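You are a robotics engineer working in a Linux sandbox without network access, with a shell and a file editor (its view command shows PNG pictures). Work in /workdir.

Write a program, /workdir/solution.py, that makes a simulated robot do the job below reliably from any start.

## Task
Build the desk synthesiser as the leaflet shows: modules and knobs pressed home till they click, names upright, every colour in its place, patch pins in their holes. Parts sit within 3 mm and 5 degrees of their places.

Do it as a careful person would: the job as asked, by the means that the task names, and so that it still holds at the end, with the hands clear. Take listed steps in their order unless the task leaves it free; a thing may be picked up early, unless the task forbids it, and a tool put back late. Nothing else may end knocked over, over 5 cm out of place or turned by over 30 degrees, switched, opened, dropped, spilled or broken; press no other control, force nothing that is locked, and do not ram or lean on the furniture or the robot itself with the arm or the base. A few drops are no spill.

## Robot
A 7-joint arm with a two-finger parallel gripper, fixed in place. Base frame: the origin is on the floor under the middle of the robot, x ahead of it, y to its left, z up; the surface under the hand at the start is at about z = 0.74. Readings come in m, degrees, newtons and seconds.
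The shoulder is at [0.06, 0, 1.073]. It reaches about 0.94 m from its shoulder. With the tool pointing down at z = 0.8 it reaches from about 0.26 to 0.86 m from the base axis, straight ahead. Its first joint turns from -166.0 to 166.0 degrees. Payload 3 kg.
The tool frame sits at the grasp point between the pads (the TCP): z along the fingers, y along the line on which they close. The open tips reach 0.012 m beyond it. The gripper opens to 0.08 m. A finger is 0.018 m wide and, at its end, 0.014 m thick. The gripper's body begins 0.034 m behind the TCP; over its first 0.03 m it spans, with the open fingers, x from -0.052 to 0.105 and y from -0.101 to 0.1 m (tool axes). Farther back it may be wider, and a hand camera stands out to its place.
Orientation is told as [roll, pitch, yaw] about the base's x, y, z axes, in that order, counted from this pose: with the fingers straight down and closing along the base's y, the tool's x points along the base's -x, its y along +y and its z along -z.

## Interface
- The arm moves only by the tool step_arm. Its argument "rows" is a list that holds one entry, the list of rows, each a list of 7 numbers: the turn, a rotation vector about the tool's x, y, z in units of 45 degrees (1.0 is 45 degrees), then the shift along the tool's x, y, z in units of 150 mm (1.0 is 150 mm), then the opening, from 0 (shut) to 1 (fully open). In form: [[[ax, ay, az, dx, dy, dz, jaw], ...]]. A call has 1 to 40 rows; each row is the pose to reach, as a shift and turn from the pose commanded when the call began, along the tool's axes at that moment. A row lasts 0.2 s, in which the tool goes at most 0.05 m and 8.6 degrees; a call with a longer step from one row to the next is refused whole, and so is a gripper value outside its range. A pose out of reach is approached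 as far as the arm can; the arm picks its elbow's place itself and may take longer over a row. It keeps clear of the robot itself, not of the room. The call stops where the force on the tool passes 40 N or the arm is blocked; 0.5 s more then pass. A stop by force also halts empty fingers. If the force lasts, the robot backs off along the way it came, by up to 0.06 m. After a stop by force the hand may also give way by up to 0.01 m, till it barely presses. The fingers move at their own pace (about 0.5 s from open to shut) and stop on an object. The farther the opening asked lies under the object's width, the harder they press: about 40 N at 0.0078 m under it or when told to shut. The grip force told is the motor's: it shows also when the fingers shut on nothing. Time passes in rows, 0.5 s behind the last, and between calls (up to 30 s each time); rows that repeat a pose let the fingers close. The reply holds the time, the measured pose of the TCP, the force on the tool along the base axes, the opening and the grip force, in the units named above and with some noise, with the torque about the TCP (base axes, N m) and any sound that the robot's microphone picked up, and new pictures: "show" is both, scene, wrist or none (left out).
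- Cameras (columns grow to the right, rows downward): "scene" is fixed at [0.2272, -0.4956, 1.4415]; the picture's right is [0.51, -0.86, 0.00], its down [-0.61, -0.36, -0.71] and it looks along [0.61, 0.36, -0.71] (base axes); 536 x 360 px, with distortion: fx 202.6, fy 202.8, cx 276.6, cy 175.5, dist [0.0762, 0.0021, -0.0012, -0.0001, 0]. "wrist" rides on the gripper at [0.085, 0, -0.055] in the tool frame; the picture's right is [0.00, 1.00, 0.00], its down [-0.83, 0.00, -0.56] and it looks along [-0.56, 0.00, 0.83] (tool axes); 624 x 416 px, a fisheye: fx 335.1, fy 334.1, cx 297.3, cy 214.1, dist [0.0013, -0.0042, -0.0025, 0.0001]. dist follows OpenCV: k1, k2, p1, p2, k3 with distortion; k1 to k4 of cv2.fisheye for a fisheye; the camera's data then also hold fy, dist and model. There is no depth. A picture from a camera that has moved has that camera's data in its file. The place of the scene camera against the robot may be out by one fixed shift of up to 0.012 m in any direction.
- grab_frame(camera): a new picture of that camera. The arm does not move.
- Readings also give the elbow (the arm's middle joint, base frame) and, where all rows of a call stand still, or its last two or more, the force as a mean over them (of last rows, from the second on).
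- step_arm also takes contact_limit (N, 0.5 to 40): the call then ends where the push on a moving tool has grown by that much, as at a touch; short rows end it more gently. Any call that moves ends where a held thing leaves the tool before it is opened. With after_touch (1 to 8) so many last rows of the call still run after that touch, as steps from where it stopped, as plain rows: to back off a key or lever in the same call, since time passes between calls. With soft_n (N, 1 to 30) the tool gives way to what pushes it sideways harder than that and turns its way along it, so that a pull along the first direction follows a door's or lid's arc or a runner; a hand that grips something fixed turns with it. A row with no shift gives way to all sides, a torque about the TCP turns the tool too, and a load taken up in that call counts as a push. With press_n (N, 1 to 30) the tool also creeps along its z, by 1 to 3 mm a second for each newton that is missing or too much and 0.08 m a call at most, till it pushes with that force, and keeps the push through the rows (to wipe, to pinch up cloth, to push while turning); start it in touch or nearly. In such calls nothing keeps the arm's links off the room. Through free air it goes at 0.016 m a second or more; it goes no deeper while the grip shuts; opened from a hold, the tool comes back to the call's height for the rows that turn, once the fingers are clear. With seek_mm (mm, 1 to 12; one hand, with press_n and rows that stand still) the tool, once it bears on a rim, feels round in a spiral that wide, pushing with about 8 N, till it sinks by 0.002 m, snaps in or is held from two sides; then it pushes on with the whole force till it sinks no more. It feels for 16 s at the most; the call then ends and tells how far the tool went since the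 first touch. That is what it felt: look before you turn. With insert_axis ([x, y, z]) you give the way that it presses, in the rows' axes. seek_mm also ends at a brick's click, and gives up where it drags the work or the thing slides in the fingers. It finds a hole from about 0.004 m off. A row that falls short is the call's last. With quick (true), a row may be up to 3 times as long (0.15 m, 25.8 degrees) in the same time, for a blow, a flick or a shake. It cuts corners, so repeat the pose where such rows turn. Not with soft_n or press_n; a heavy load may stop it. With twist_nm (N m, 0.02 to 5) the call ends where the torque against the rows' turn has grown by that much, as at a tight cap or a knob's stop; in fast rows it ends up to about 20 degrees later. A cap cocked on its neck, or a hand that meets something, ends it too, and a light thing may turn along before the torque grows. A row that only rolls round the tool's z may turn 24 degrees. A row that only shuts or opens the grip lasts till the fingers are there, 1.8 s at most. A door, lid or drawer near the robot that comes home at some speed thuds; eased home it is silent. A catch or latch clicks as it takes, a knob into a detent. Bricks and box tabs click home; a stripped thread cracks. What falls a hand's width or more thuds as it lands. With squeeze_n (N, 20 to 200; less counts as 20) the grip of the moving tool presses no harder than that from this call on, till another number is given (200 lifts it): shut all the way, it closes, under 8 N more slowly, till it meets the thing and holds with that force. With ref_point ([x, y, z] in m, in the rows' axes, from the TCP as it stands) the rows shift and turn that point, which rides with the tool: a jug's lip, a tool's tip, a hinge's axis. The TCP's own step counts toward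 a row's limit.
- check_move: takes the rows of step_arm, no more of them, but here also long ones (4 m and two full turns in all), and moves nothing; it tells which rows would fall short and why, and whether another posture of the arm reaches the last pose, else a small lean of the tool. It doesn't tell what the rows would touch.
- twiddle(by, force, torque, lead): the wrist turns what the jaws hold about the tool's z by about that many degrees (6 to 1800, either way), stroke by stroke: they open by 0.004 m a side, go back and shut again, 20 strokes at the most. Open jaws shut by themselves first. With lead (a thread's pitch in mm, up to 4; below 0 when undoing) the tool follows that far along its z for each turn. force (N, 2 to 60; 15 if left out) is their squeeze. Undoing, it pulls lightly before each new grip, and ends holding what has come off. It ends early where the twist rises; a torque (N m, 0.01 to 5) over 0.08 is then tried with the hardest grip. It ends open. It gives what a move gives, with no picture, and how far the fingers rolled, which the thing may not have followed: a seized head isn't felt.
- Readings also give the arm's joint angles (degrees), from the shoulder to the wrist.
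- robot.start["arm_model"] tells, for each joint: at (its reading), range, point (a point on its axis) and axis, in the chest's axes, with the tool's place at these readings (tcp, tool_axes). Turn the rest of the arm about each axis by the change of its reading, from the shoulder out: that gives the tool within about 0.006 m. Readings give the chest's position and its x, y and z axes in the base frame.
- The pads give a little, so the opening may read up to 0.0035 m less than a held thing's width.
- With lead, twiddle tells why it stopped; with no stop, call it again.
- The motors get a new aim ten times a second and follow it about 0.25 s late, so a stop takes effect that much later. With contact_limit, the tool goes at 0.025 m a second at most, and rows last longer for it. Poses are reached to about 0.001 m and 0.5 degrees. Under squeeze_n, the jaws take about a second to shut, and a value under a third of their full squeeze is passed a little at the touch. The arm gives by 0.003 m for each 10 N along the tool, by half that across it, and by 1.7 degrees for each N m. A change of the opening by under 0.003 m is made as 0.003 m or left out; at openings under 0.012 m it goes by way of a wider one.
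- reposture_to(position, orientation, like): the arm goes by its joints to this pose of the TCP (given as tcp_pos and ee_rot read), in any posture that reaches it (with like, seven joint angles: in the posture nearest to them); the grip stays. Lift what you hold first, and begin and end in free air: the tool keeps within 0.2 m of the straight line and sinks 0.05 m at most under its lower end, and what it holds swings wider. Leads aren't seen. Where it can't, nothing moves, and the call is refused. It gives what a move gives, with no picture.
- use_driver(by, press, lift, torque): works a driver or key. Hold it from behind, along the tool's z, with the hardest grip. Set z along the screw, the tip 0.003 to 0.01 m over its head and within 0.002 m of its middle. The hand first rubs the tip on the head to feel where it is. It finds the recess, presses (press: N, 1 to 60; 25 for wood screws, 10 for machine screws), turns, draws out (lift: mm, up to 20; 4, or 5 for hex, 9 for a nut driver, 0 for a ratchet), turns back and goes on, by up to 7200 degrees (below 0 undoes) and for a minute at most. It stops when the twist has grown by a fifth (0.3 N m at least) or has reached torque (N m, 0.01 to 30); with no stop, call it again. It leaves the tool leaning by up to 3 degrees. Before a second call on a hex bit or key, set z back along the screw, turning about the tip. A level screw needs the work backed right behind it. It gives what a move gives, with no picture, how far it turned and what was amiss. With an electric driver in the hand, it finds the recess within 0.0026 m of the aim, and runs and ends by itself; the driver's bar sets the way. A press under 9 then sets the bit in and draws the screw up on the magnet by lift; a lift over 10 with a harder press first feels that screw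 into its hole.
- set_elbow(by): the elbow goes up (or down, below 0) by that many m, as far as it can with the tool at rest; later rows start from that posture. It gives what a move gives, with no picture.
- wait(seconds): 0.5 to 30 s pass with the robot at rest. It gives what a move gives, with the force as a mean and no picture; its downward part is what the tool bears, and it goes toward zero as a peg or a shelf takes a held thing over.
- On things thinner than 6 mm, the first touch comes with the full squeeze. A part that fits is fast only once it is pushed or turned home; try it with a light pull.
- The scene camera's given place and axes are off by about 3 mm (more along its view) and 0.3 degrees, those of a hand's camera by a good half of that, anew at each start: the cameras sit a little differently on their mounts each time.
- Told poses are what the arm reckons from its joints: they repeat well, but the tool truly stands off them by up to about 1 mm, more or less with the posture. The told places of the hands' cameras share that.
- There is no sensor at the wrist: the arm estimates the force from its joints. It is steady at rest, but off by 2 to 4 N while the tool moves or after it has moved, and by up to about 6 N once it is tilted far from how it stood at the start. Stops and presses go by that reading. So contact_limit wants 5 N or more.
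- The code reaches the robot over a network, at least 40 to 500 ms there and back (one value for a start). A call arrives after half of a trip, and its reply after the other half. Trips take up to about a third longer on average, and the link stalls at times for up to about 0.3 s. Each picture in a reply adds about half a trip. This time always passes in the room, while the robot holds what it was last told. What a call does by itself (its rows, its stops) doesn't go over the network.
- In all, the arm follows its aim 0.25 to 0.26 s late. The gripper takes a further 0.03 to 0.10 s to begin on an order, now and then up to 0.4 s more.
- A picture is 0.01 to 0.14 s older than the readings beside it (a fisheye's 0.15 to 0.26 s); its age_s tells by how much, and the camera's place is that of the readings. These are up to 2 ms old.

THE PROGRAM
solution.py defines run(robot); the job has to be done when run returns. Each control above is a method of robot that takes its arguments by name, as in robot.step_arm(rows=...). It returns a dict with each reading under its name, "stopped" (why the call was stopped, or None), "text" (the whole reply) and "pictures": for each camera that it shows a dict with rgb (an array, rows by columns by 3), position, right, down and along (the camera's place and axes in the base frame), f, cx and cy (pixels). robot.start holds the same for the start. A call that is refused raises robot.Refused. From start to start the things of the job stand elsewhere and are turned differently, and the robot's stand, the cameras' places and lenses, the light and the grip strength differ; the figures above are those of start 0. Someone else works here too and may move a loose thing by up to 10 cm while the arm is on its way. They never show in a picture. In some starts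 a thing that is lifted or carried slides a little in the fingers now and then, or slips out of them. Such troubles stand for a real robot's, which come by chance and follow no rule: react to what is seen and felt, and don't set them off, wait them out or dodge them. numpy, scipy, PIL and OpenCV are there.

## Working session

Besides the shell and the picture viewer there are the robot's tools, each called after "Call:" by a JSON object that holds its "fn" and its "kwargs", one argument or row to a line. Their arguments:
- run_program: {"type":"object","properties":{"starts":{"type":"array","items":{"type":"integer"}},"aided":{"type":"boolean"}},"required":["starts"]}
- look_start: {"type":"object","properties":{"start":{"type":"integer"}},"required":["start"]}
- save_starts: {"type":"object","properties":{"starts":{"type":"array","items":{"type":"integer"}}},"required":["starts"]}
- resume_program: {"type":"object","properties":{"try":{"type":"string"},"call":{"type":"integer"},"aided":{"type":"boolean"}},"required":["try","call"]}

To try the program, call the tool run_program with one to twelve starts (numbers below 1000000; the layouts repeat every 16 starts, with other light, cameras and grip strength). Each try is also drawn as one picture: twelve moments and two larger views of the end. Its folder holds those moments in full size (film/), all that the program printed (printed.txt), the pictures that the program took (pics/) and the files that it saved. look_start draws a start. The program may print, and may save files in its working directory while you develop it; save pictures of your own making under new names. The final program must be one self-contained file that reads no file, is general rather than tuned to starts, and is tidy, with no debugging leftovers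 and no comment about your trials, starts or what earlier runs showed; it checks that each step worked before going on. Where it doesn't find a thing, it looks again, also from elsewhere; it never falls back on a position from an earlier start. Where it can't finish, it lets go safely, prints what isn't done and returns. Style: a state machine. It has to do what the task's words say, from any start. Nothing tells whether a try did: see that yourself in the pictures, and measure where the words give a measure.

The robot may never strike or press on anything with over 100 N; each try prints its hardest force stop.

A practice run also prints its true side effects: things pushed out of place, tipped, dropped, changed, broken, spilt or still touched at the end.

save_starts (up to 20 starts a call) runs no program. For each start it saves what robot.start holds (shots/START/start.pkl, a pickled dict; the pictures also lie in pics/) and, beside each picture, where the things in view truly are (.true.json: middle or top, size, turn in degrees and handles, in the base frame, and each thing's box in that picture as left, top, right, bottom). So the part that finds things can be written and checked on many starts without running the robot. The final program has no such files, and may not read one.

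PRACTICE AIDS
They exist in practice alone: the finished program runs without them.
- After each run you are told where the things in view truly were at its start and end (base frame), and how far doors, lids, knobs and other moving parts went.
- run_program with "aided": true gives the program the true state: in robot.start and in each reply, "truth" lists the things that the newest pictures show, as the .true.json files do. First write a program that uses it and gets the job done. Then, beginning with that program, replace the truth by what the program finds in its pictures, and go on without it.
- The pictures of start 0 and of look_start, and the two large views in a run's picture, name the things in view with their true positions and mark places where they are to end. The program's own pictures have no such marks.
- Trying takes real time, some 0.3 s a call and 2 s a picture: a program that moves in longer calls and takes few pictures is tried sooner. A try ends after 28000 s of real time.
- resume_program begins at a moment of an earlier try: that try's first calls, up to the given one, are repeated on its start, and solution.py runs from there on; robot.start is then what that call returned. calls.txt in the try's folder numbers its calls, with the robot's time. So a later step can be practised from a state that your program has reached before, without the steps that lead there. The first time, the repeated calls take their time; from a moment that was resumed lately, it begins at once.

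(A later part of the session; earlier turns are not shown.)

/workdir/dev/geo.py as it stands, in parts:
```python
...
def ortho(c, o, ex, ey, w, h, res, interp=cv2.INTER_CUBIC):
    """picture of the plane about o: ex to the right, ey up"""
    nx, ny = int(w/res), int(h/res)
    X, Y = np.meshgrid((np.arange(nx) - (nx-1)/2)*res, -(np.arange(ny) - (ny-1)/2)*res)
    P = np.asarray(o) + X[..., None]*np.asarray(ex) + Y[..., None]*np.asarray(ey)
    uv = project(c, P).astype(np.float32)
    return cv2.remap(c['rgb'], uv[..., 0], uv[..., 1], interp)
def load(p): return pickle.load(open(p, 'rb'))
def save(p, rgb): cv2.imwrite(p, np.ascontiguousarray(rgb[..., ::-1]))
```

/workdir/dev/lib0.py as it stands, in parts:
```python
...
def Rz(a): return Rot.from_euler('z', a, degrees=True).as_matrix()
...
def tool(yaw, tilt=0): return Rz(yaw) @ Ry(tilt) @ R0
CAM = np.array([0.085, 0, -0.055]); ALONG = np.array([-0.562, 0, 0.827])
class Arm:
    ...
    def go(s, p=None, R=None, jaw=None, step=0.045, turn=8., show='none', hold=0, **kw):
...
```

View /workdir/runs/003_start15/film.png

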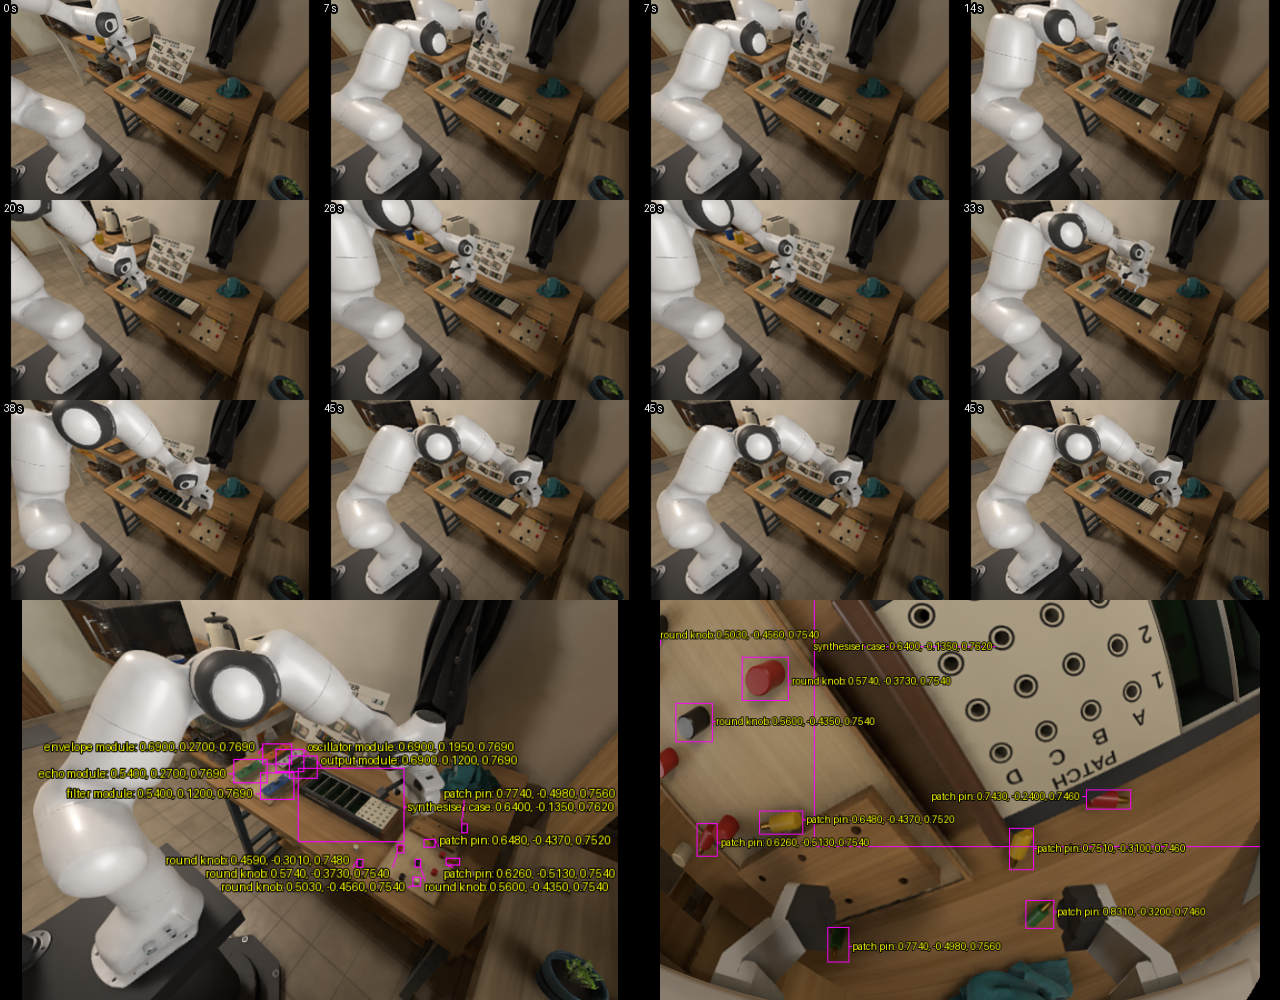

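```bash
cd /workdir/dev && python3 -c "
from geo import *
D='../runs/003_start15/'
c=load(D+'leaf_all.pkl')['pictures']['wrist']
save('../v/a.png',cv2.resize(c['rgb'][::-1,::-1],None,fx=2.5,fy=2.5,interpolation=cv2.INTER_CUBIC))
ims=[[load(D+f'leaf_{j}_{i}.pkl')['pictures']['wrist']['rgb'][::-1,::-1] for i in (range(3) if j==0 else [2,1,0])] for j in range(2)]
save('../v/b.png',np.vstack([np.hstack(r) for r in ims]))
"
```

```text
(no output)
```

View /workdir/v/a.png

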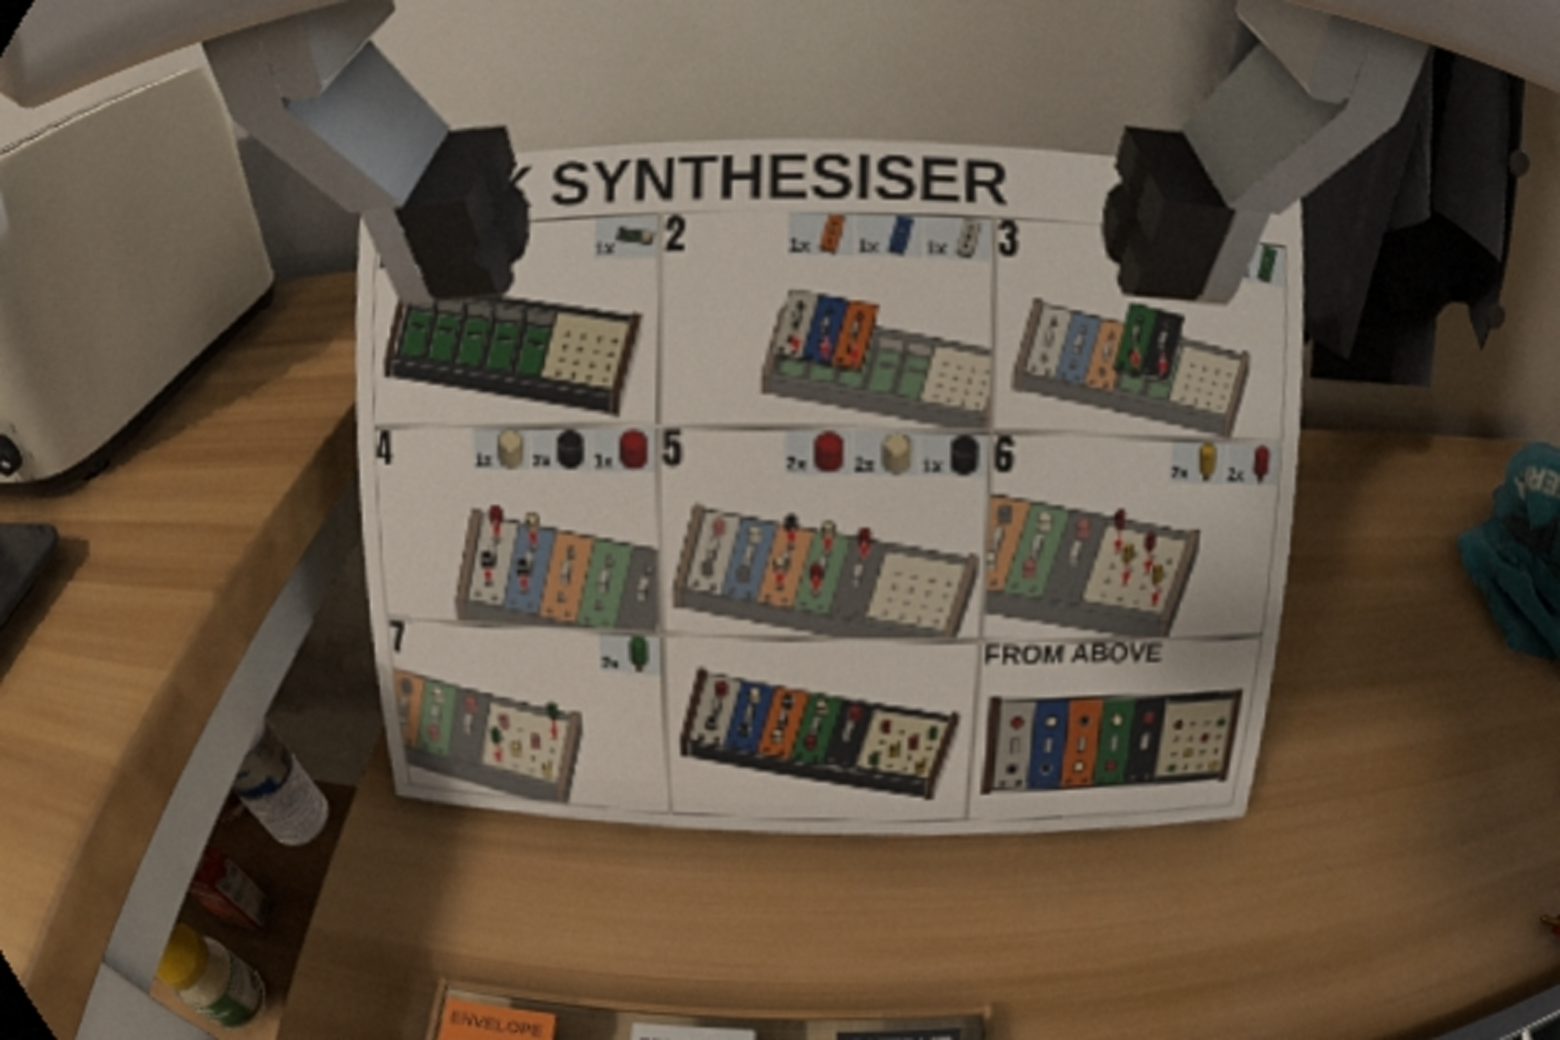

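View /workdir/v/b.png

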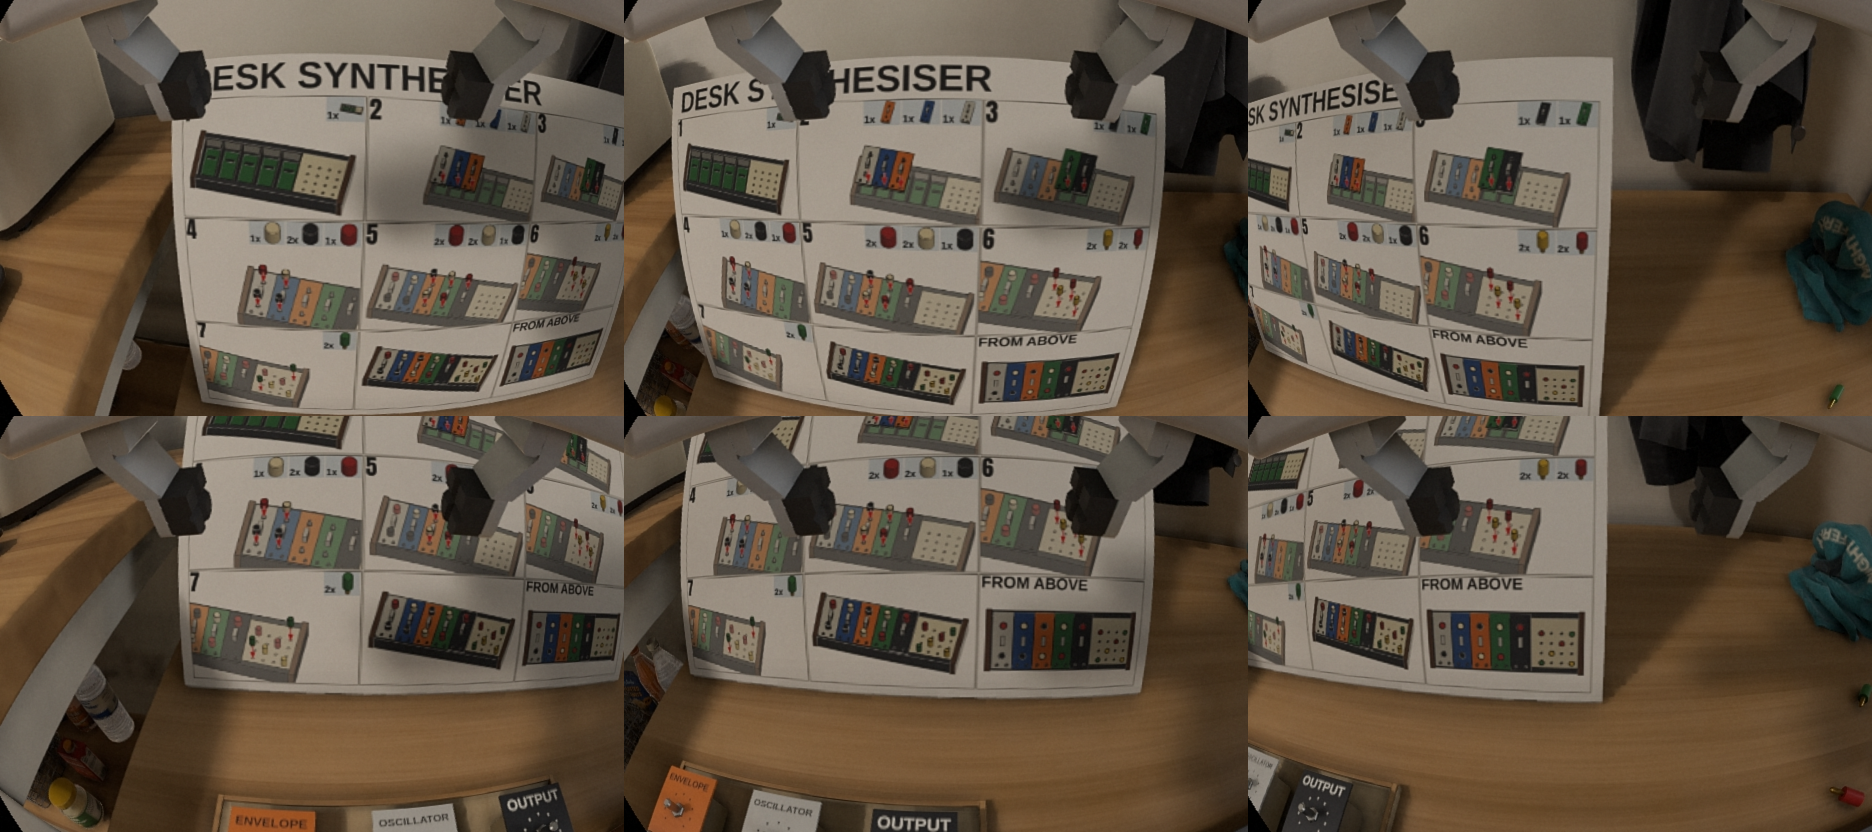

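```bash
cd /workdir/dev && python3 -c "
from geo import *
D='../runs/003_start15/'
def g(n,f=1.5): return cv2.resize(load(D+n+'.pkl')['pictures']['wrist']['rgb'],None,fx=f,fy=f,interpolation=cv2.INTER_CUBIC)
save('../v/a.png',np.vstack([np.hstack([g('mod_a'),g('mod_b')]),np.hstack([g('mod_c'),g('case_a')])]))
save('../v/b.png',np.vstack([np.hstack([g('case_b'),g('case_c')]),np.hstack([g('tray_a'),g('tray_b')])]))
"
```

```text
(no output)
```

View /workdir/v/a.png

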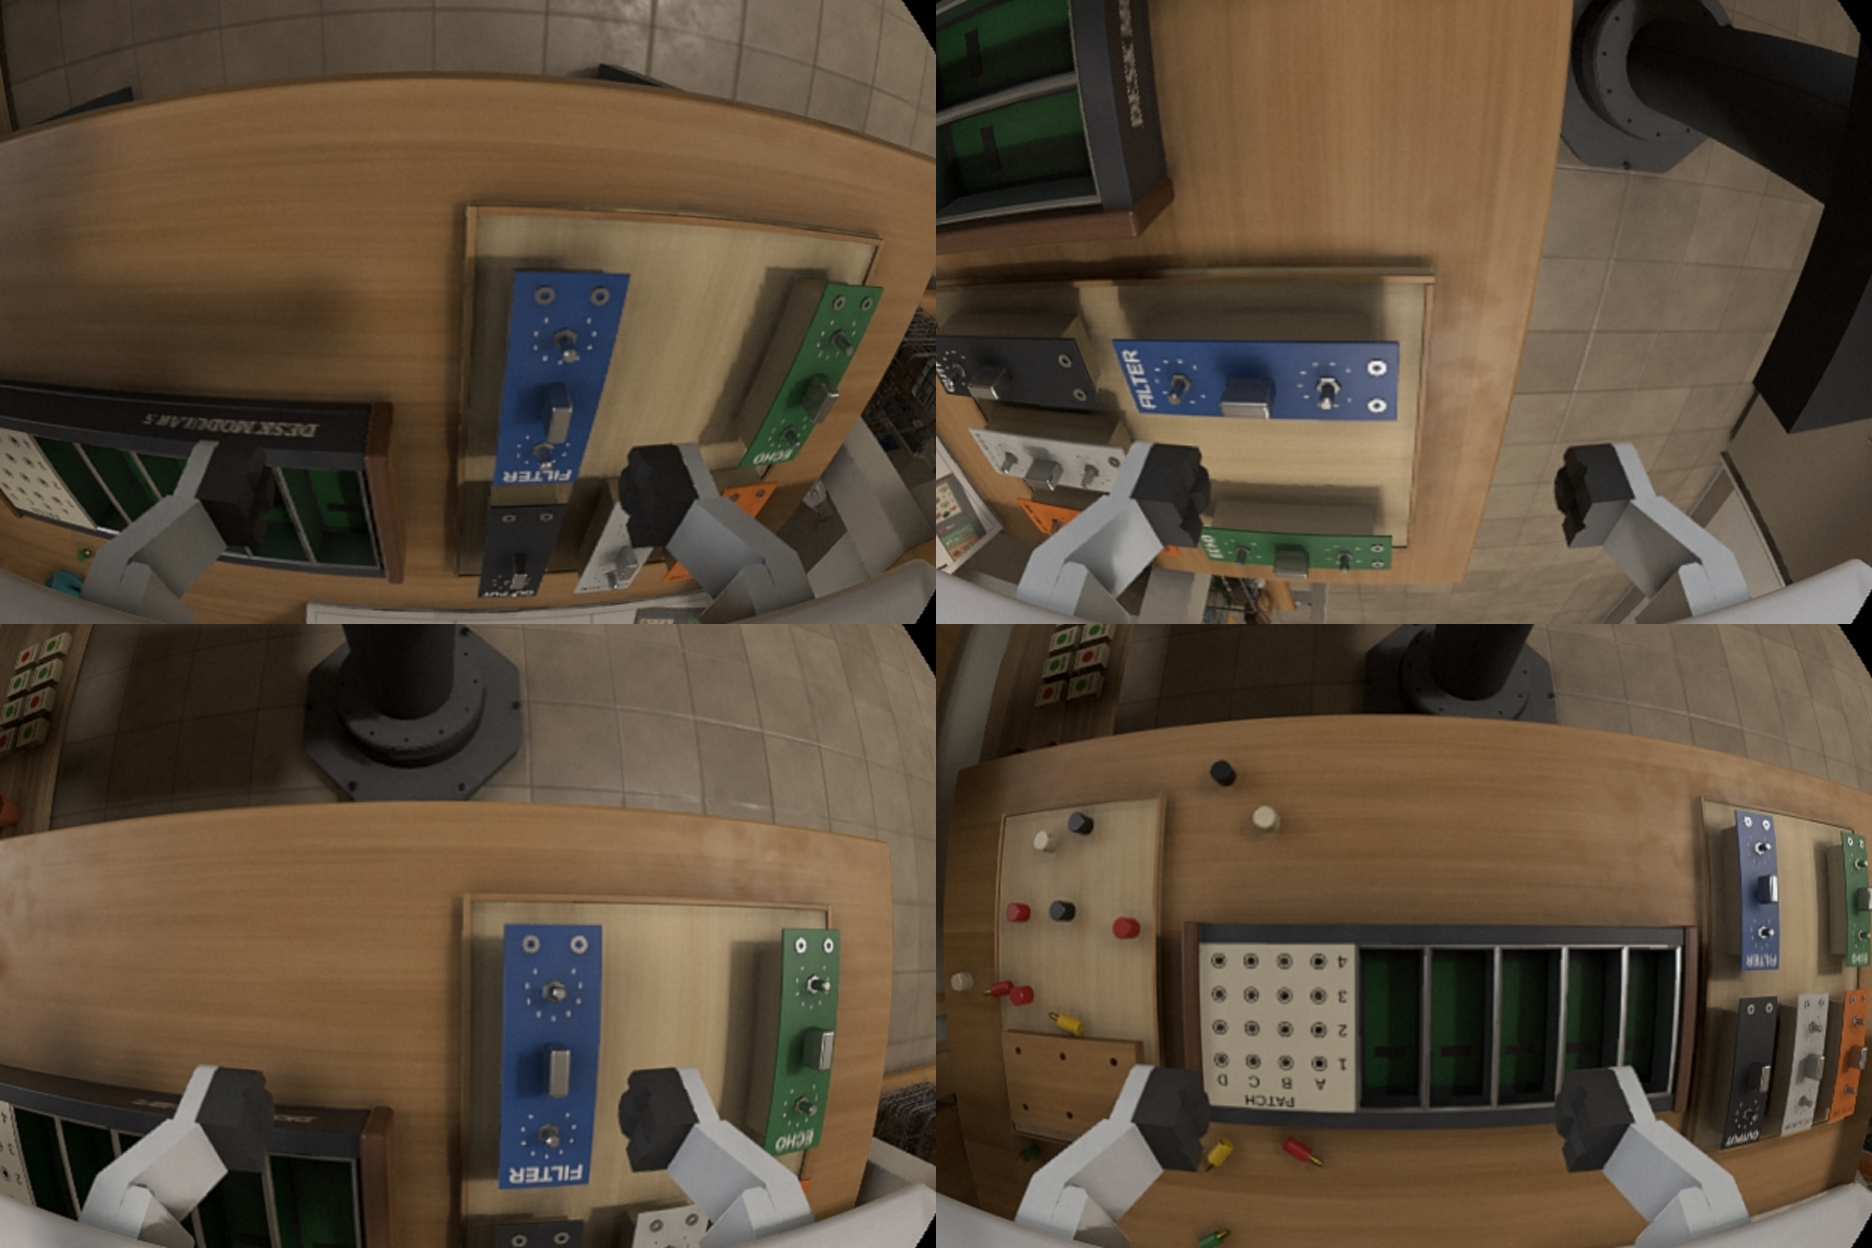

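View /workdir/v/b.png

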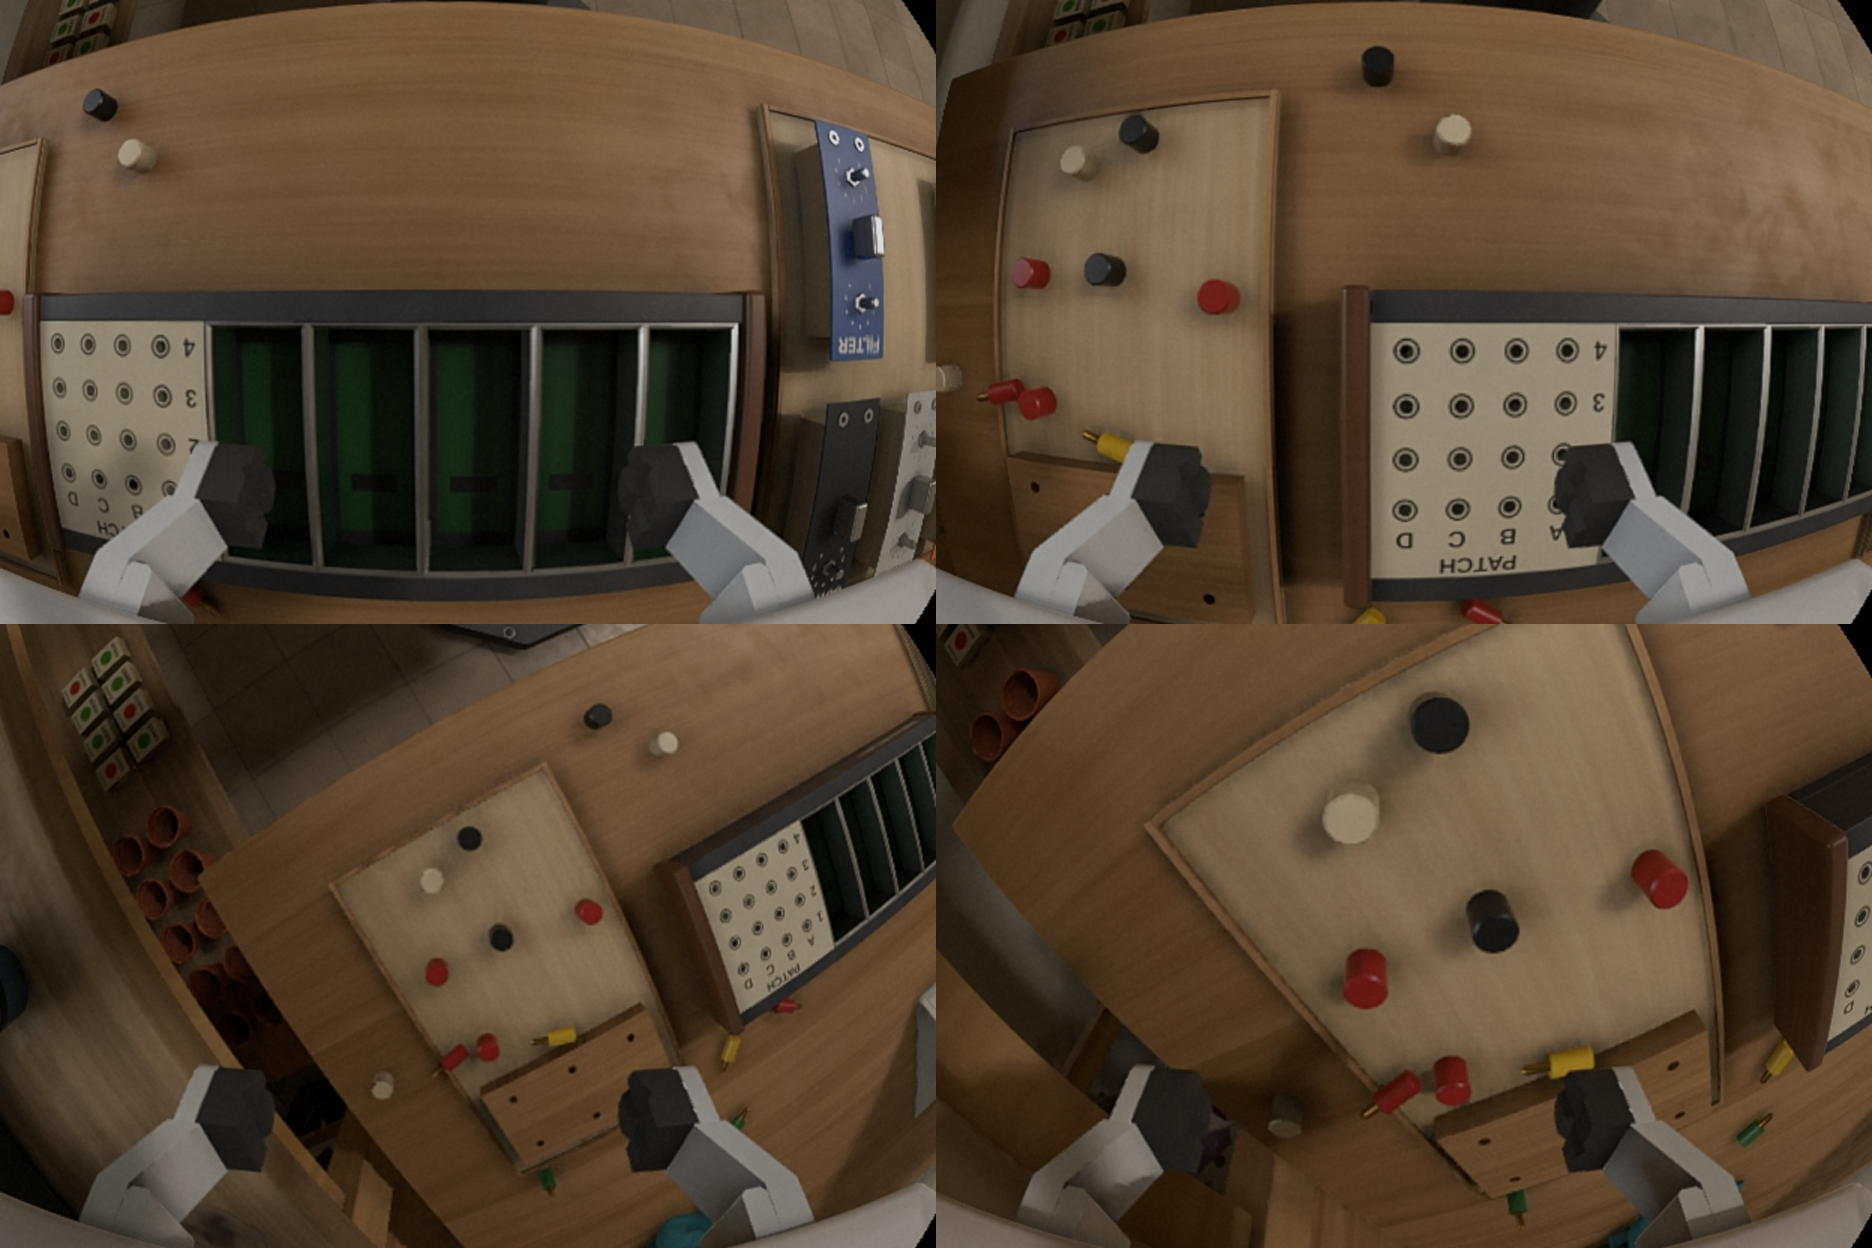

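```bash
cd /workdir/dev && pip list 2>/dev/null | head -40; which gcc g++ cc; cat > m1.py <<'E'
from geo import *
from scipy.optimize import least_squares
from scipy.spatial.transform import Rotation as Rot
D='../runs/003_start15/'
C={n:load(D+n+'.pkl')['pictures']['wrist'] for n in ['case_a','case_b','case_c','case_d','tray_a','tray_c','mod_a','mod_b','mod_c']}
ims=[ortho(C[n],[0.64,-0.135,0.782],[0,-1,0],[1,0,0],0.38,0.16,0.00025) for n in ['case_a','case_c','case_d']]
save('../v/a.png',np.vstack(ims))
ims=[ortho(C[n],[0.54,0.12,0.777],[0,-1,0],[1,0,0],0.08,0.16,0.0002) for n in ['mod_a','mod_b','mod_c','case_b']]
save('../v/b.png',np.hstack(ims))
E
python3 m1.py
```

```text
which: no gcc in (/usr/local/sbin:/usr/local/bin:/usr/sbin:/usr/bin:/sbin:/bin)
which: no g++ in (/usr/local/sbin:/usr/local/bin:/usr/sbin:/usr/bin:/sbin:/bin)
which: no cc in (/usr/local/sbin:/usr/local/bin:/usr/sbin:/usr/bin:/sbin:/bin)
```

View /workdir/v/a.png

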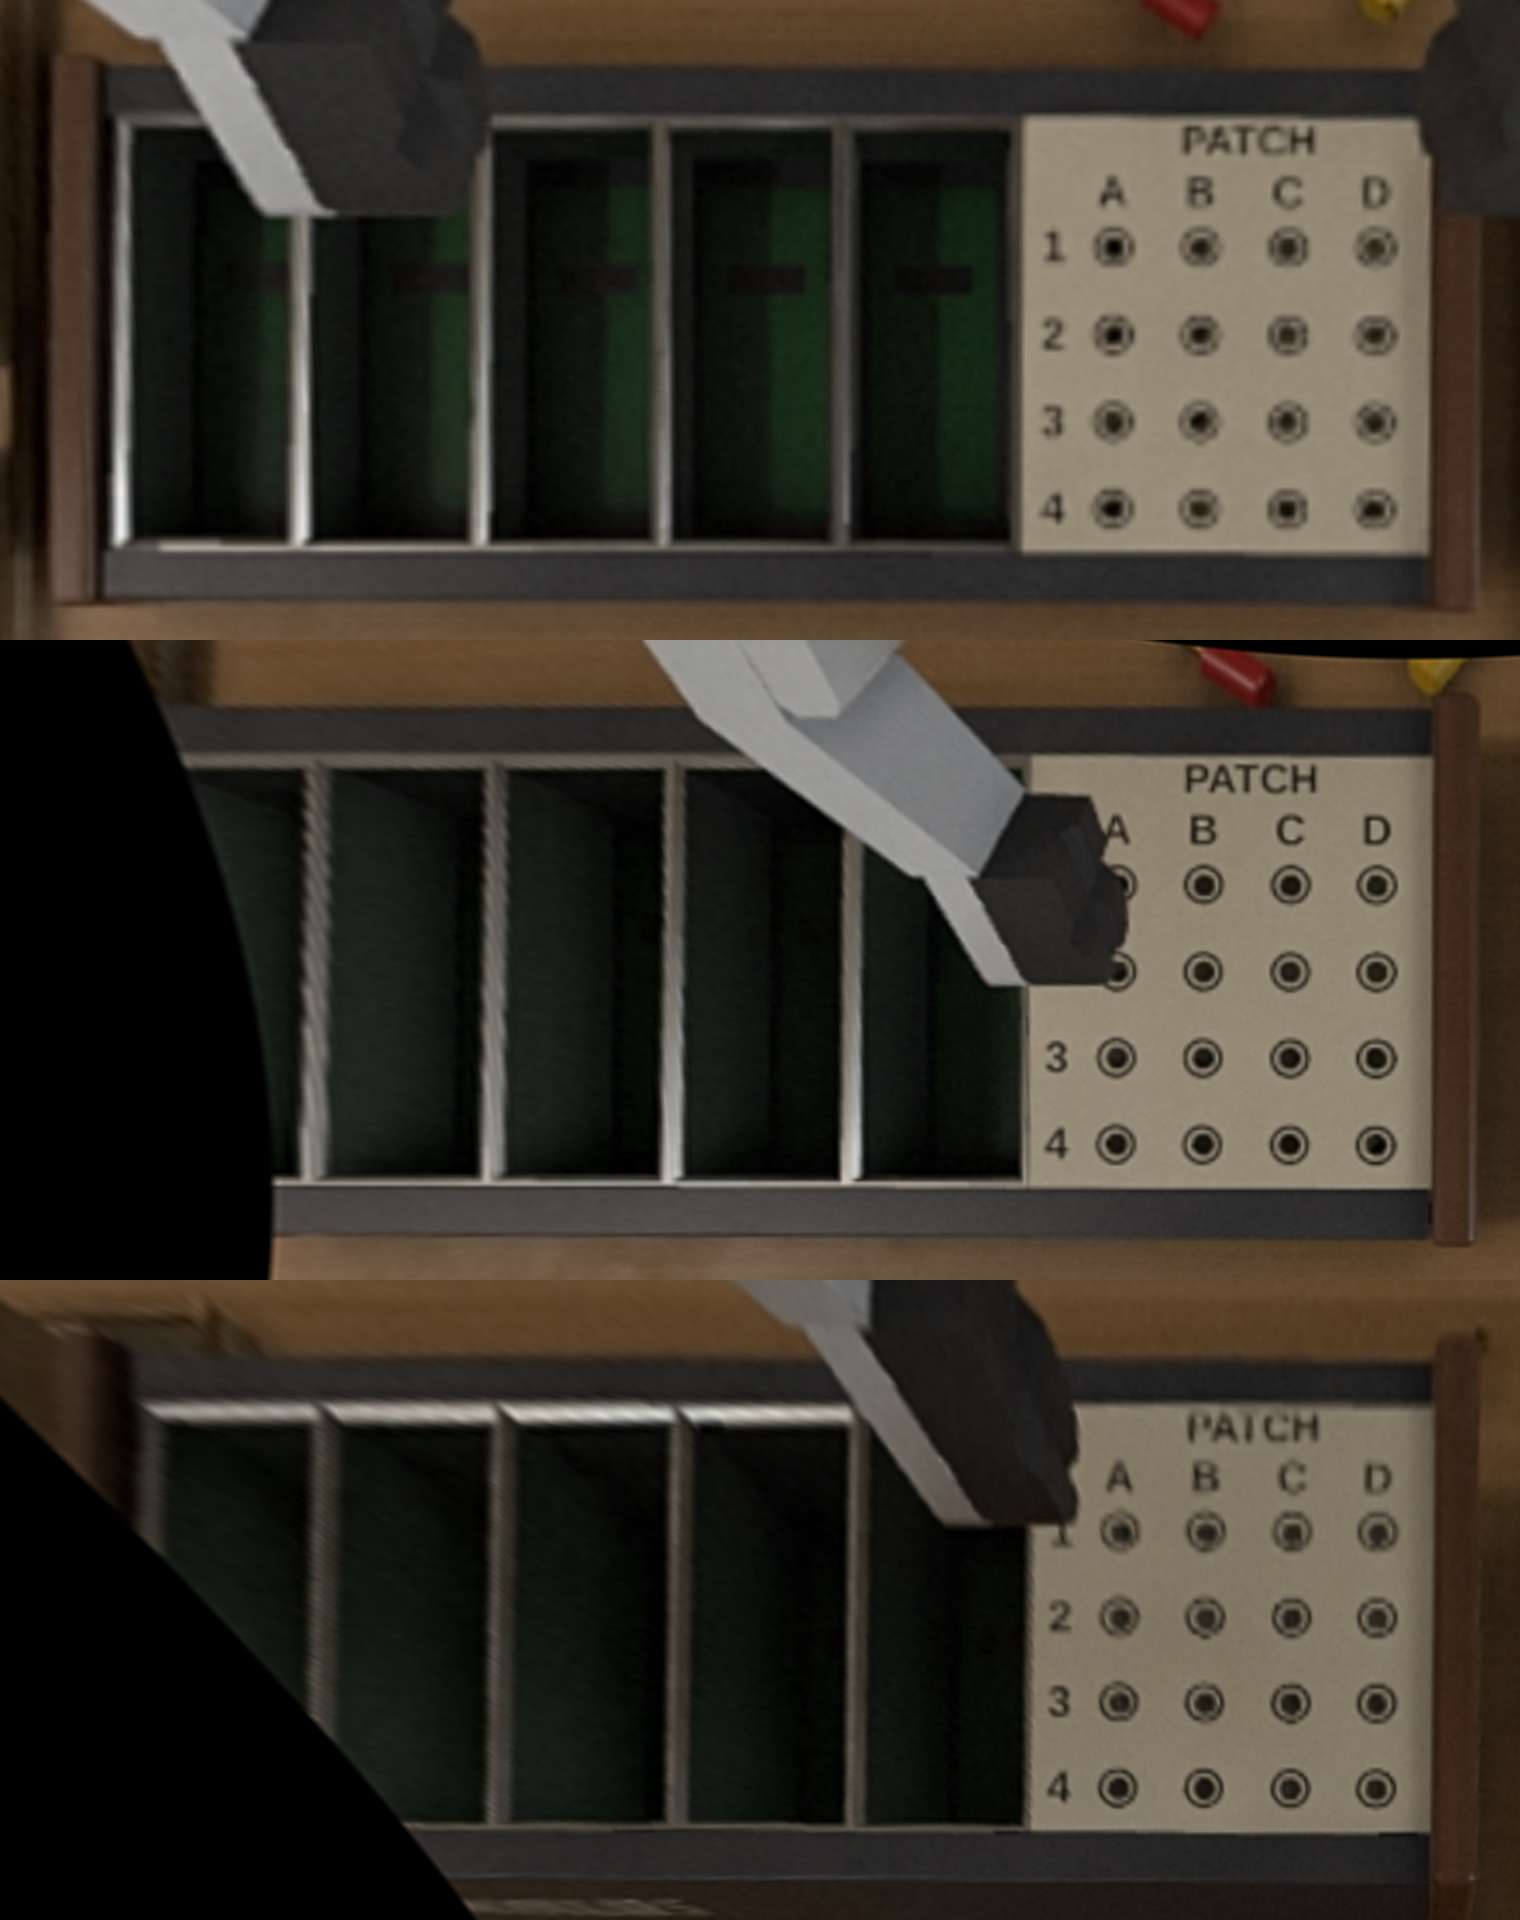

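View /workdir/v/b.png

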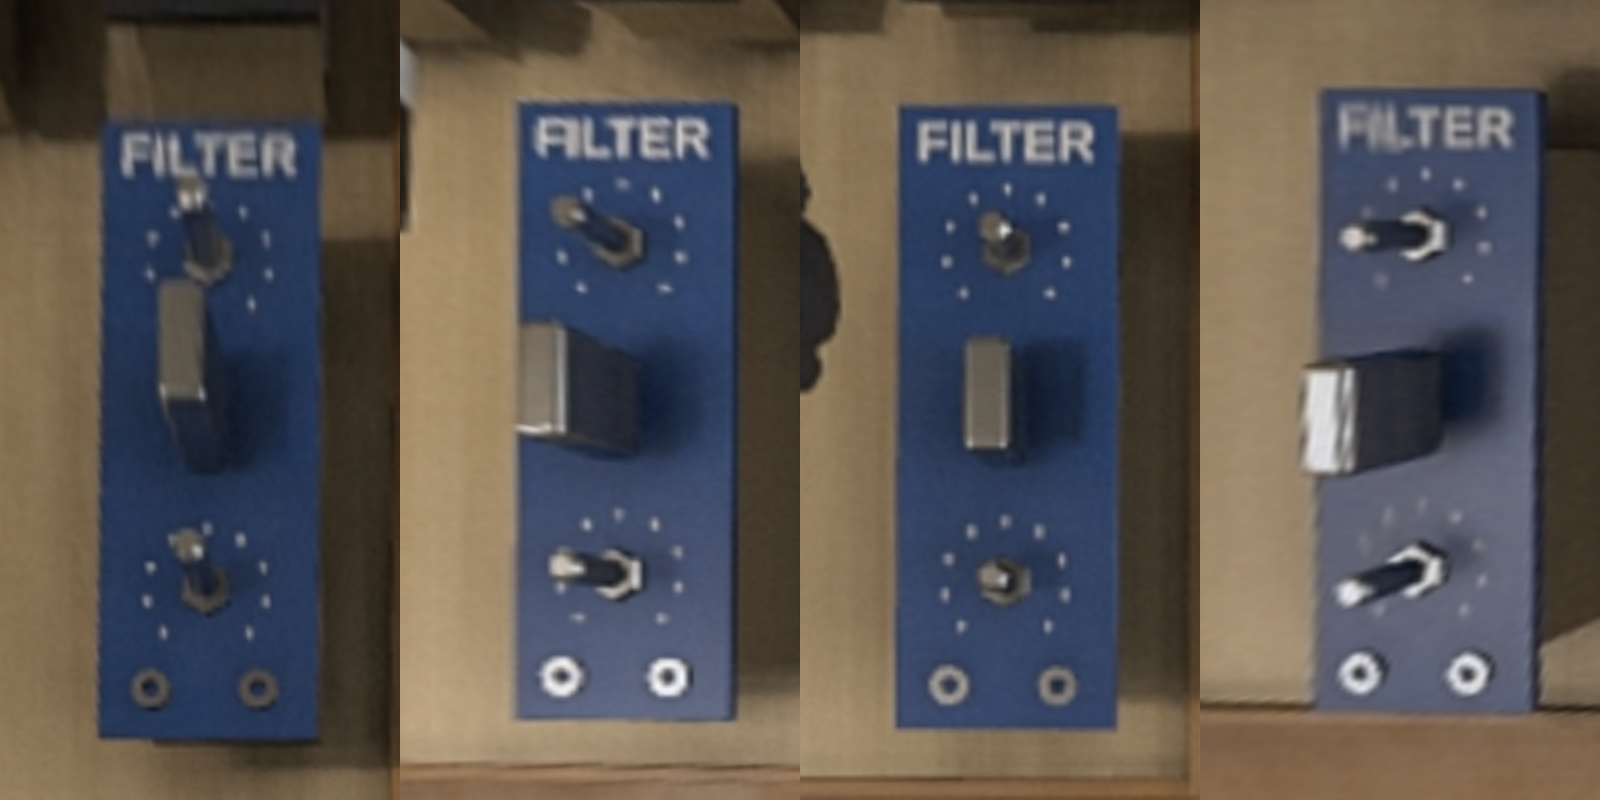

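```bash
cd /workdir && cat dev/lib0.py > solution.py && cat >> solution.py <<'E'

def snap(a, name):
    pickle.dump({k: v for k, v in a.last.items()}, open(f'{name}.pkl', 'wb'))
def look(a, name, target, yaw, tilt, dist):
    R = tool(yaw, tilt)
    a.go(np.array(target) - R @ ALONG * dist - R @ CAM, R, hold=2, show='wrist')
    err = np.linalg.norm(np.array(a.last['tcp_pos']) - a.p)
    print(name, round(err * 1000, 1), a.last['joint angles'], a.last['stopped'])
    snap(a, name)
def run(robot):
    a = Arm(robot)
    T = {t['name']: t for t in robot.start['truth']}
    seen = {}
    for i, az in enumerate([-30, 10, 50]):
        d = np.array([math.cos(math.radians(az)), math.sin(math.radians(az)), 0])
        look(a, f'over{i}', np.array([0.06, 0, 0.74]) + 0.6 * d, az, 20, 0.5)
        T.update({t['name']: t for t in a.last['truth']})
    o = T['oscillator module']; yaw = o['yaw'] + 90
    F = Rz(yaw); O = np.array(o['centre']); O[2] = 0
    P = O + F @ np.array([0.195, -0.17, 0.775])
    look(a, 'leaf0', P, yaw, -10, 0.25)
    look(a, 'leaf1', P, yaw, -10, 0.135)
    look(a, 'leaf2', P, yaw, -10, 0.25)
E
```

```text
(no output)
```

Call:
{"fn": "run_program", "kwargs": {
  "starts": [15,0,9],
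  "aided": true
}}

```text
start 15: the program ran to its end; ended at 17 s after 6 calls; force stops 0; side effects: none; picture: runs/004_start15/film.png
truly, at the start (base frame, m): synthesiser case middle [0.64, -0.135, 0.762], turned -90.0 degrees; patch pin middle [0.743, -0.24, 0.746], turned -33.0 degrees; patch pin middle [0.626, -0.513, 0.754], turned -165.0 degrees; patch pin middle [0.648, -0.437, 0.752], turned 162.0 degrees; patch pin middle [0.751, -0.31, 0.746], turned -127.0 degrees; patch pin middle [0.774, -0.498, 0.756], turned 97.0 degrees; patch pin middle [0.831, -0.32, 0.746], turned 36.0 degrees; oscillator module middle [0.69, 0.195, 0.769], turned -90.0 degrees; filter module middle [0.54, 0.12, 0.769], turned -90.0 degrees; envelope module middle [0.69, 0.27, 0.769], turned -90.0 degrees; echo module middle [0.54, 0.27, 0.769], turned -90.0 degrees; output module middle [0.69, 0.12, 0.769], turned -90.0 degrees; round knob middle [0.574, -0.373, 0.754], turned -132.0 degrees; round knob middle [0.56, -0.435, 0.754], turned 0.0 degrees; round knob middle [0.503, -0.456, 0.754], turned -80.0 degrees; round knob middle [0.459, -0.301, 0.748], turned 29.0 degrees
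truly, at the end (base frame, m): synthesiser case middle [0.64, -0.135, 0.762], turned -90.0 degrees; patch pin middle [0.743, -0.24, 0.746], turned -33.0 degrees; patch pin middle [0.626, -0.513, 0.754], turned -165.0 degrees; patch pin middle [0.648, -0.437, 0.752], turned 162.0 degrees; patch pin middle [0.751, -0.31, 0.746], turned -127.0 degrees; patch pin middle [0.774, -0.498, 0.756], turned 97.0 degrees; patch pin middle [0.831, -0.32, 0.746], turned 36.0 degrees; oscillator module middle [0.69, 0.195, 0.769], turned -90.0 degrees; filter module middle [0.54, 0.12, 0.769], turned -90.0 degrees; envelope module middle [0.69, 0.27, 0.769], turned -90.0 degrees; echo module middle [0.54, 0.27, 0.769], turned -90.0 degrees; output module middle [0.69, 0.12, 0.769], turned -90.0 degrees; round knob middle [0.574, -0.373, 0.754], turned -132.0 degrees; round knob middle [0.56, -0.435, 0.754], turned 0.0 degrees; round knob middle [0.503, -0.456, 0.754], turned -80.0 degrees; round knob middle [0.459, -0.301, 0.748], turned 29.0 degrees
over0 0.8 [-7.2, 10.4, -25.3, 92.9, 3.6, 97.7, -3.0] None
over1 0.6 [13.8, 9.5, -4.2, 92.9, 0.7, 97.6, -0.3] None
over2 0.5 [34.9, 9.9, 16.7, 93.1, -2.3, 97.5, 2.0] None
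leaf0 0.8 [7.5, 39.4, -6.7, 87.2, 5.4, 43.7, -0.9] None
leaf1 0.5 [4.7, 66.5, -5.6, 50.8, 5.7, 52.8, -0.1] None
leaf2 0.6 [7.2, 39.4, -6.4, 87.3, 5.2, 43.5, -0.7] None

start 0: the program ran to its end; ended at 14 s after 6 calls; force stops 0; side effects: none; picture: runs/004_start0/film.png
truly, at the start (base frame, m): synthesiser case middle [0.468, 0.357, 0.762], turned -142.0 degrees; patch pin middle [0.766, 0.284, 0.746], turned 30.0 degrees; patch pin middle [0.868, 0.085, 0.746], turned -34.0 degrees; patch pin middle [0.798, 0.046, 0.749], turned 24.0 degrees; patch pin middle [0.859, 0.167, 0.746], turned -140.0 degrees; patch pin middle [0.861, 0.208, 0.746], turned 16.0 degrees; oscillator module middle [0.324, 0.59, 0.769], turned -48.0 degrees; filter module middle [0.264, 0.434, 0.769], turned -48.0 degrees; envelope module middle [0.274, 0.646, 0.769], turned -48.0 degrees; echo module middle [0.163, 0.544, 0.769], turned -48.0 degrees; output module middle [0.375, 0.535, 0.769], turned -48.0 degrees; round knob middle [0.624, 0.225, 0.748], turned 118.0 degrees; round knob middle [0.668, 0.053, 0.754], turned 45.0 degrees; round knob middle [0.616, 0.001, 0.754], turned -123.0 degrees; round knob middle [0.507, 0.128, 0.748], turned 110.0 degrees; round knob middle [0.669, -0.079, 0.748], turned -90.0 degrees
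truly, at the end (base frame, m): synthesiser case middle [0.468, 0.357, 0.762], turned -142.0 degrees; patch pin middle [0.766, 0.284, 0.746], turned 30.0 degrees; patch pin middle [0.861, 0.208, 0.746], turned 16.0 degrees; oscillator module middle [0.324, 0.59, 0.769], turned -48.0 degrees; filter module middle [0.264, 0.434, 0.769], turned -48.0 degrees; envelope module middle [0.274, 0.646, 0.769], turned -48.0 degrees; echo module middle [0.163, 0.544, 0.769], turned -48.0 degrees; output module middle [0.375, 0.535, 0.769], turned -48.0 degrees; round knob middle [0.507, 0.128, 0.748], turned 110.0 degrees; round knob middle [0.57, 0.147, 0.748], turned -35.0 degrees; synthesiser leaflet middle [0.53, 0.742, 0.873], turned -47.0 degrees; module board middle [0.269, 0.54, 0.744], turned -48.0 degrees
over0 0.6 [-15.3, 9.9, -16.2, 93.0, 2.0, 97.5, -1.8] None
over1 0.6 [6.4, 9.5, 3.9, 93.0, -0.4, 97.6, 0.5] None
over2 0.1 [28.2, 10.3, 24.1, 93.0, -3.3, 97.6, 2.7] None
leaf0 0.4 [34.0, 35.0, 17.9, 96.5, -16.8, 40.9, 17.8] None
leaf1 0.4 [38.6, 57.5, 14.9, 69.2, -18.3, 45.6, 15.5] None
leaf2 0.2 [34.2, 35.0, 17.6, 96.6, -16.6, 40.8, 17.6] None

start 9: the program ran to its end; ended at 15 s after 6 calls; force stops 0; side effects: none; picture: runs/004_start9/film.png
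truly, at the start (base frame, m): synthesiser case middle [0.685, -0.069, 0.762], turned 8.0 degrees; patch pin middle [0.836, -0.379, 0.746], turned -9.0 degrees; patch pin middle [0.725, -0.385, 0.764], turned -90.0 degrees; patch pin middle [0.665, -0.454, 0.746], turned -87.0 degrees; patch pin middle [0.86, -0.269, 0.746], turned -92.0 degrees; patch pin middle [0.655, -0.318, 0.752], turned -172.0 degrees; patch pin middle [0.8, -0.332, 0.752], turned -6.0 degrees; oscillator module middle [0.74, 0.295, 0.769], turned -90.0 degrees; filter module middle [0.653, 0.094, 0.763], turned 124.0 degrees; envelope module middle [0.74, 0.37, 0.769], turned -90.0 degrees; echo module middle [0.585, 0.346, 0.769], turned -88.0 degrees; output module middle [0.74, 0.22, 0.769], turned -90.0 degrees; round knob middle [0.61, -0.204, 0.748], turned 7.0 degrees; round knob middle [0.627, -0.355, 0.754], turned -171.0 degrees; round knob middle [0.56, -0.385, 0.754], turned 0.0 degrees; round knob middle [0.535, -0.203, 0.748], turned -7.0 degrees
truly, at the end (base frame, m): synthesiser case middle [0.685, -0.069, 0.762], turned 8.0 degrees; patch pin middle [0.836, -0.379, 0.746], turned -9.0 degrees; patch pin middle [0.725, -0.385, 0.764], turned -90.0 degrees; patch pin middle [0.665, -0.454, 0.746], turned -87.0 degrees; patch pin middle [0.86, -0.269, 0.746], turned -92.0 degrees; patch pin middle [0.655, -0.318, 0.752], turned -172.0 degrees; patch pin middle [0.8, -0.332, 0.752], turned -6.0 degrees; oscillator module middle [0.74, 0.295, 0.769], turned -90.0 degrees; filter module middle [0.653, 0.094, 0.763], turned 124.0 degrees; envelope module middle [0.74, 0.37, 0.769], turned -90.0 degrees; echo module middle [0.585, 0.346, 0.769], turned -88.0 degrees; output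 module middle [0.74, 0.22, 0.769], turned -90.0 degrees; round knob middle [0.61, -0.204, 0.748], turned 7.0 degrees; round knob middle [0.627, -0.355, 0.754], turned -171.0 degrees; round knob middle [0.56, -0.385, 0.754], turned 0.0 degrees; round knob middle [0.535, -0.203, 0.748], turned -7.0 degrees
over0 0.5 [-12.5, 10.1, -19.2, 92.9, 2.6, 97.6, -2.1] None
over1 0.7 [8.9, 9.6, 1.2, 92.9, -0.1, 97.7, 0.2] None
over2 0.3 [30.4, 10.3, 21.6, 92.8, -2.8, 97.8, 2.5] None
leaf0 0.4 [8.4, 52.4, 1.4, 64.1, -3.3, 53.7, 10.7] None
leaf1 60.2 [8.5, 74.0, 1.2, 30.5, -2.9, 65.6, 9.6] None
leaf2 60.4 [8.6, 39.6, 1.5, 80.0, -3.3, 50.5, 11.5] None
```

```bash
ls /workdir/runs
```

```text
002_start1
003_start15
004_start0
004_start15
004_start9
```

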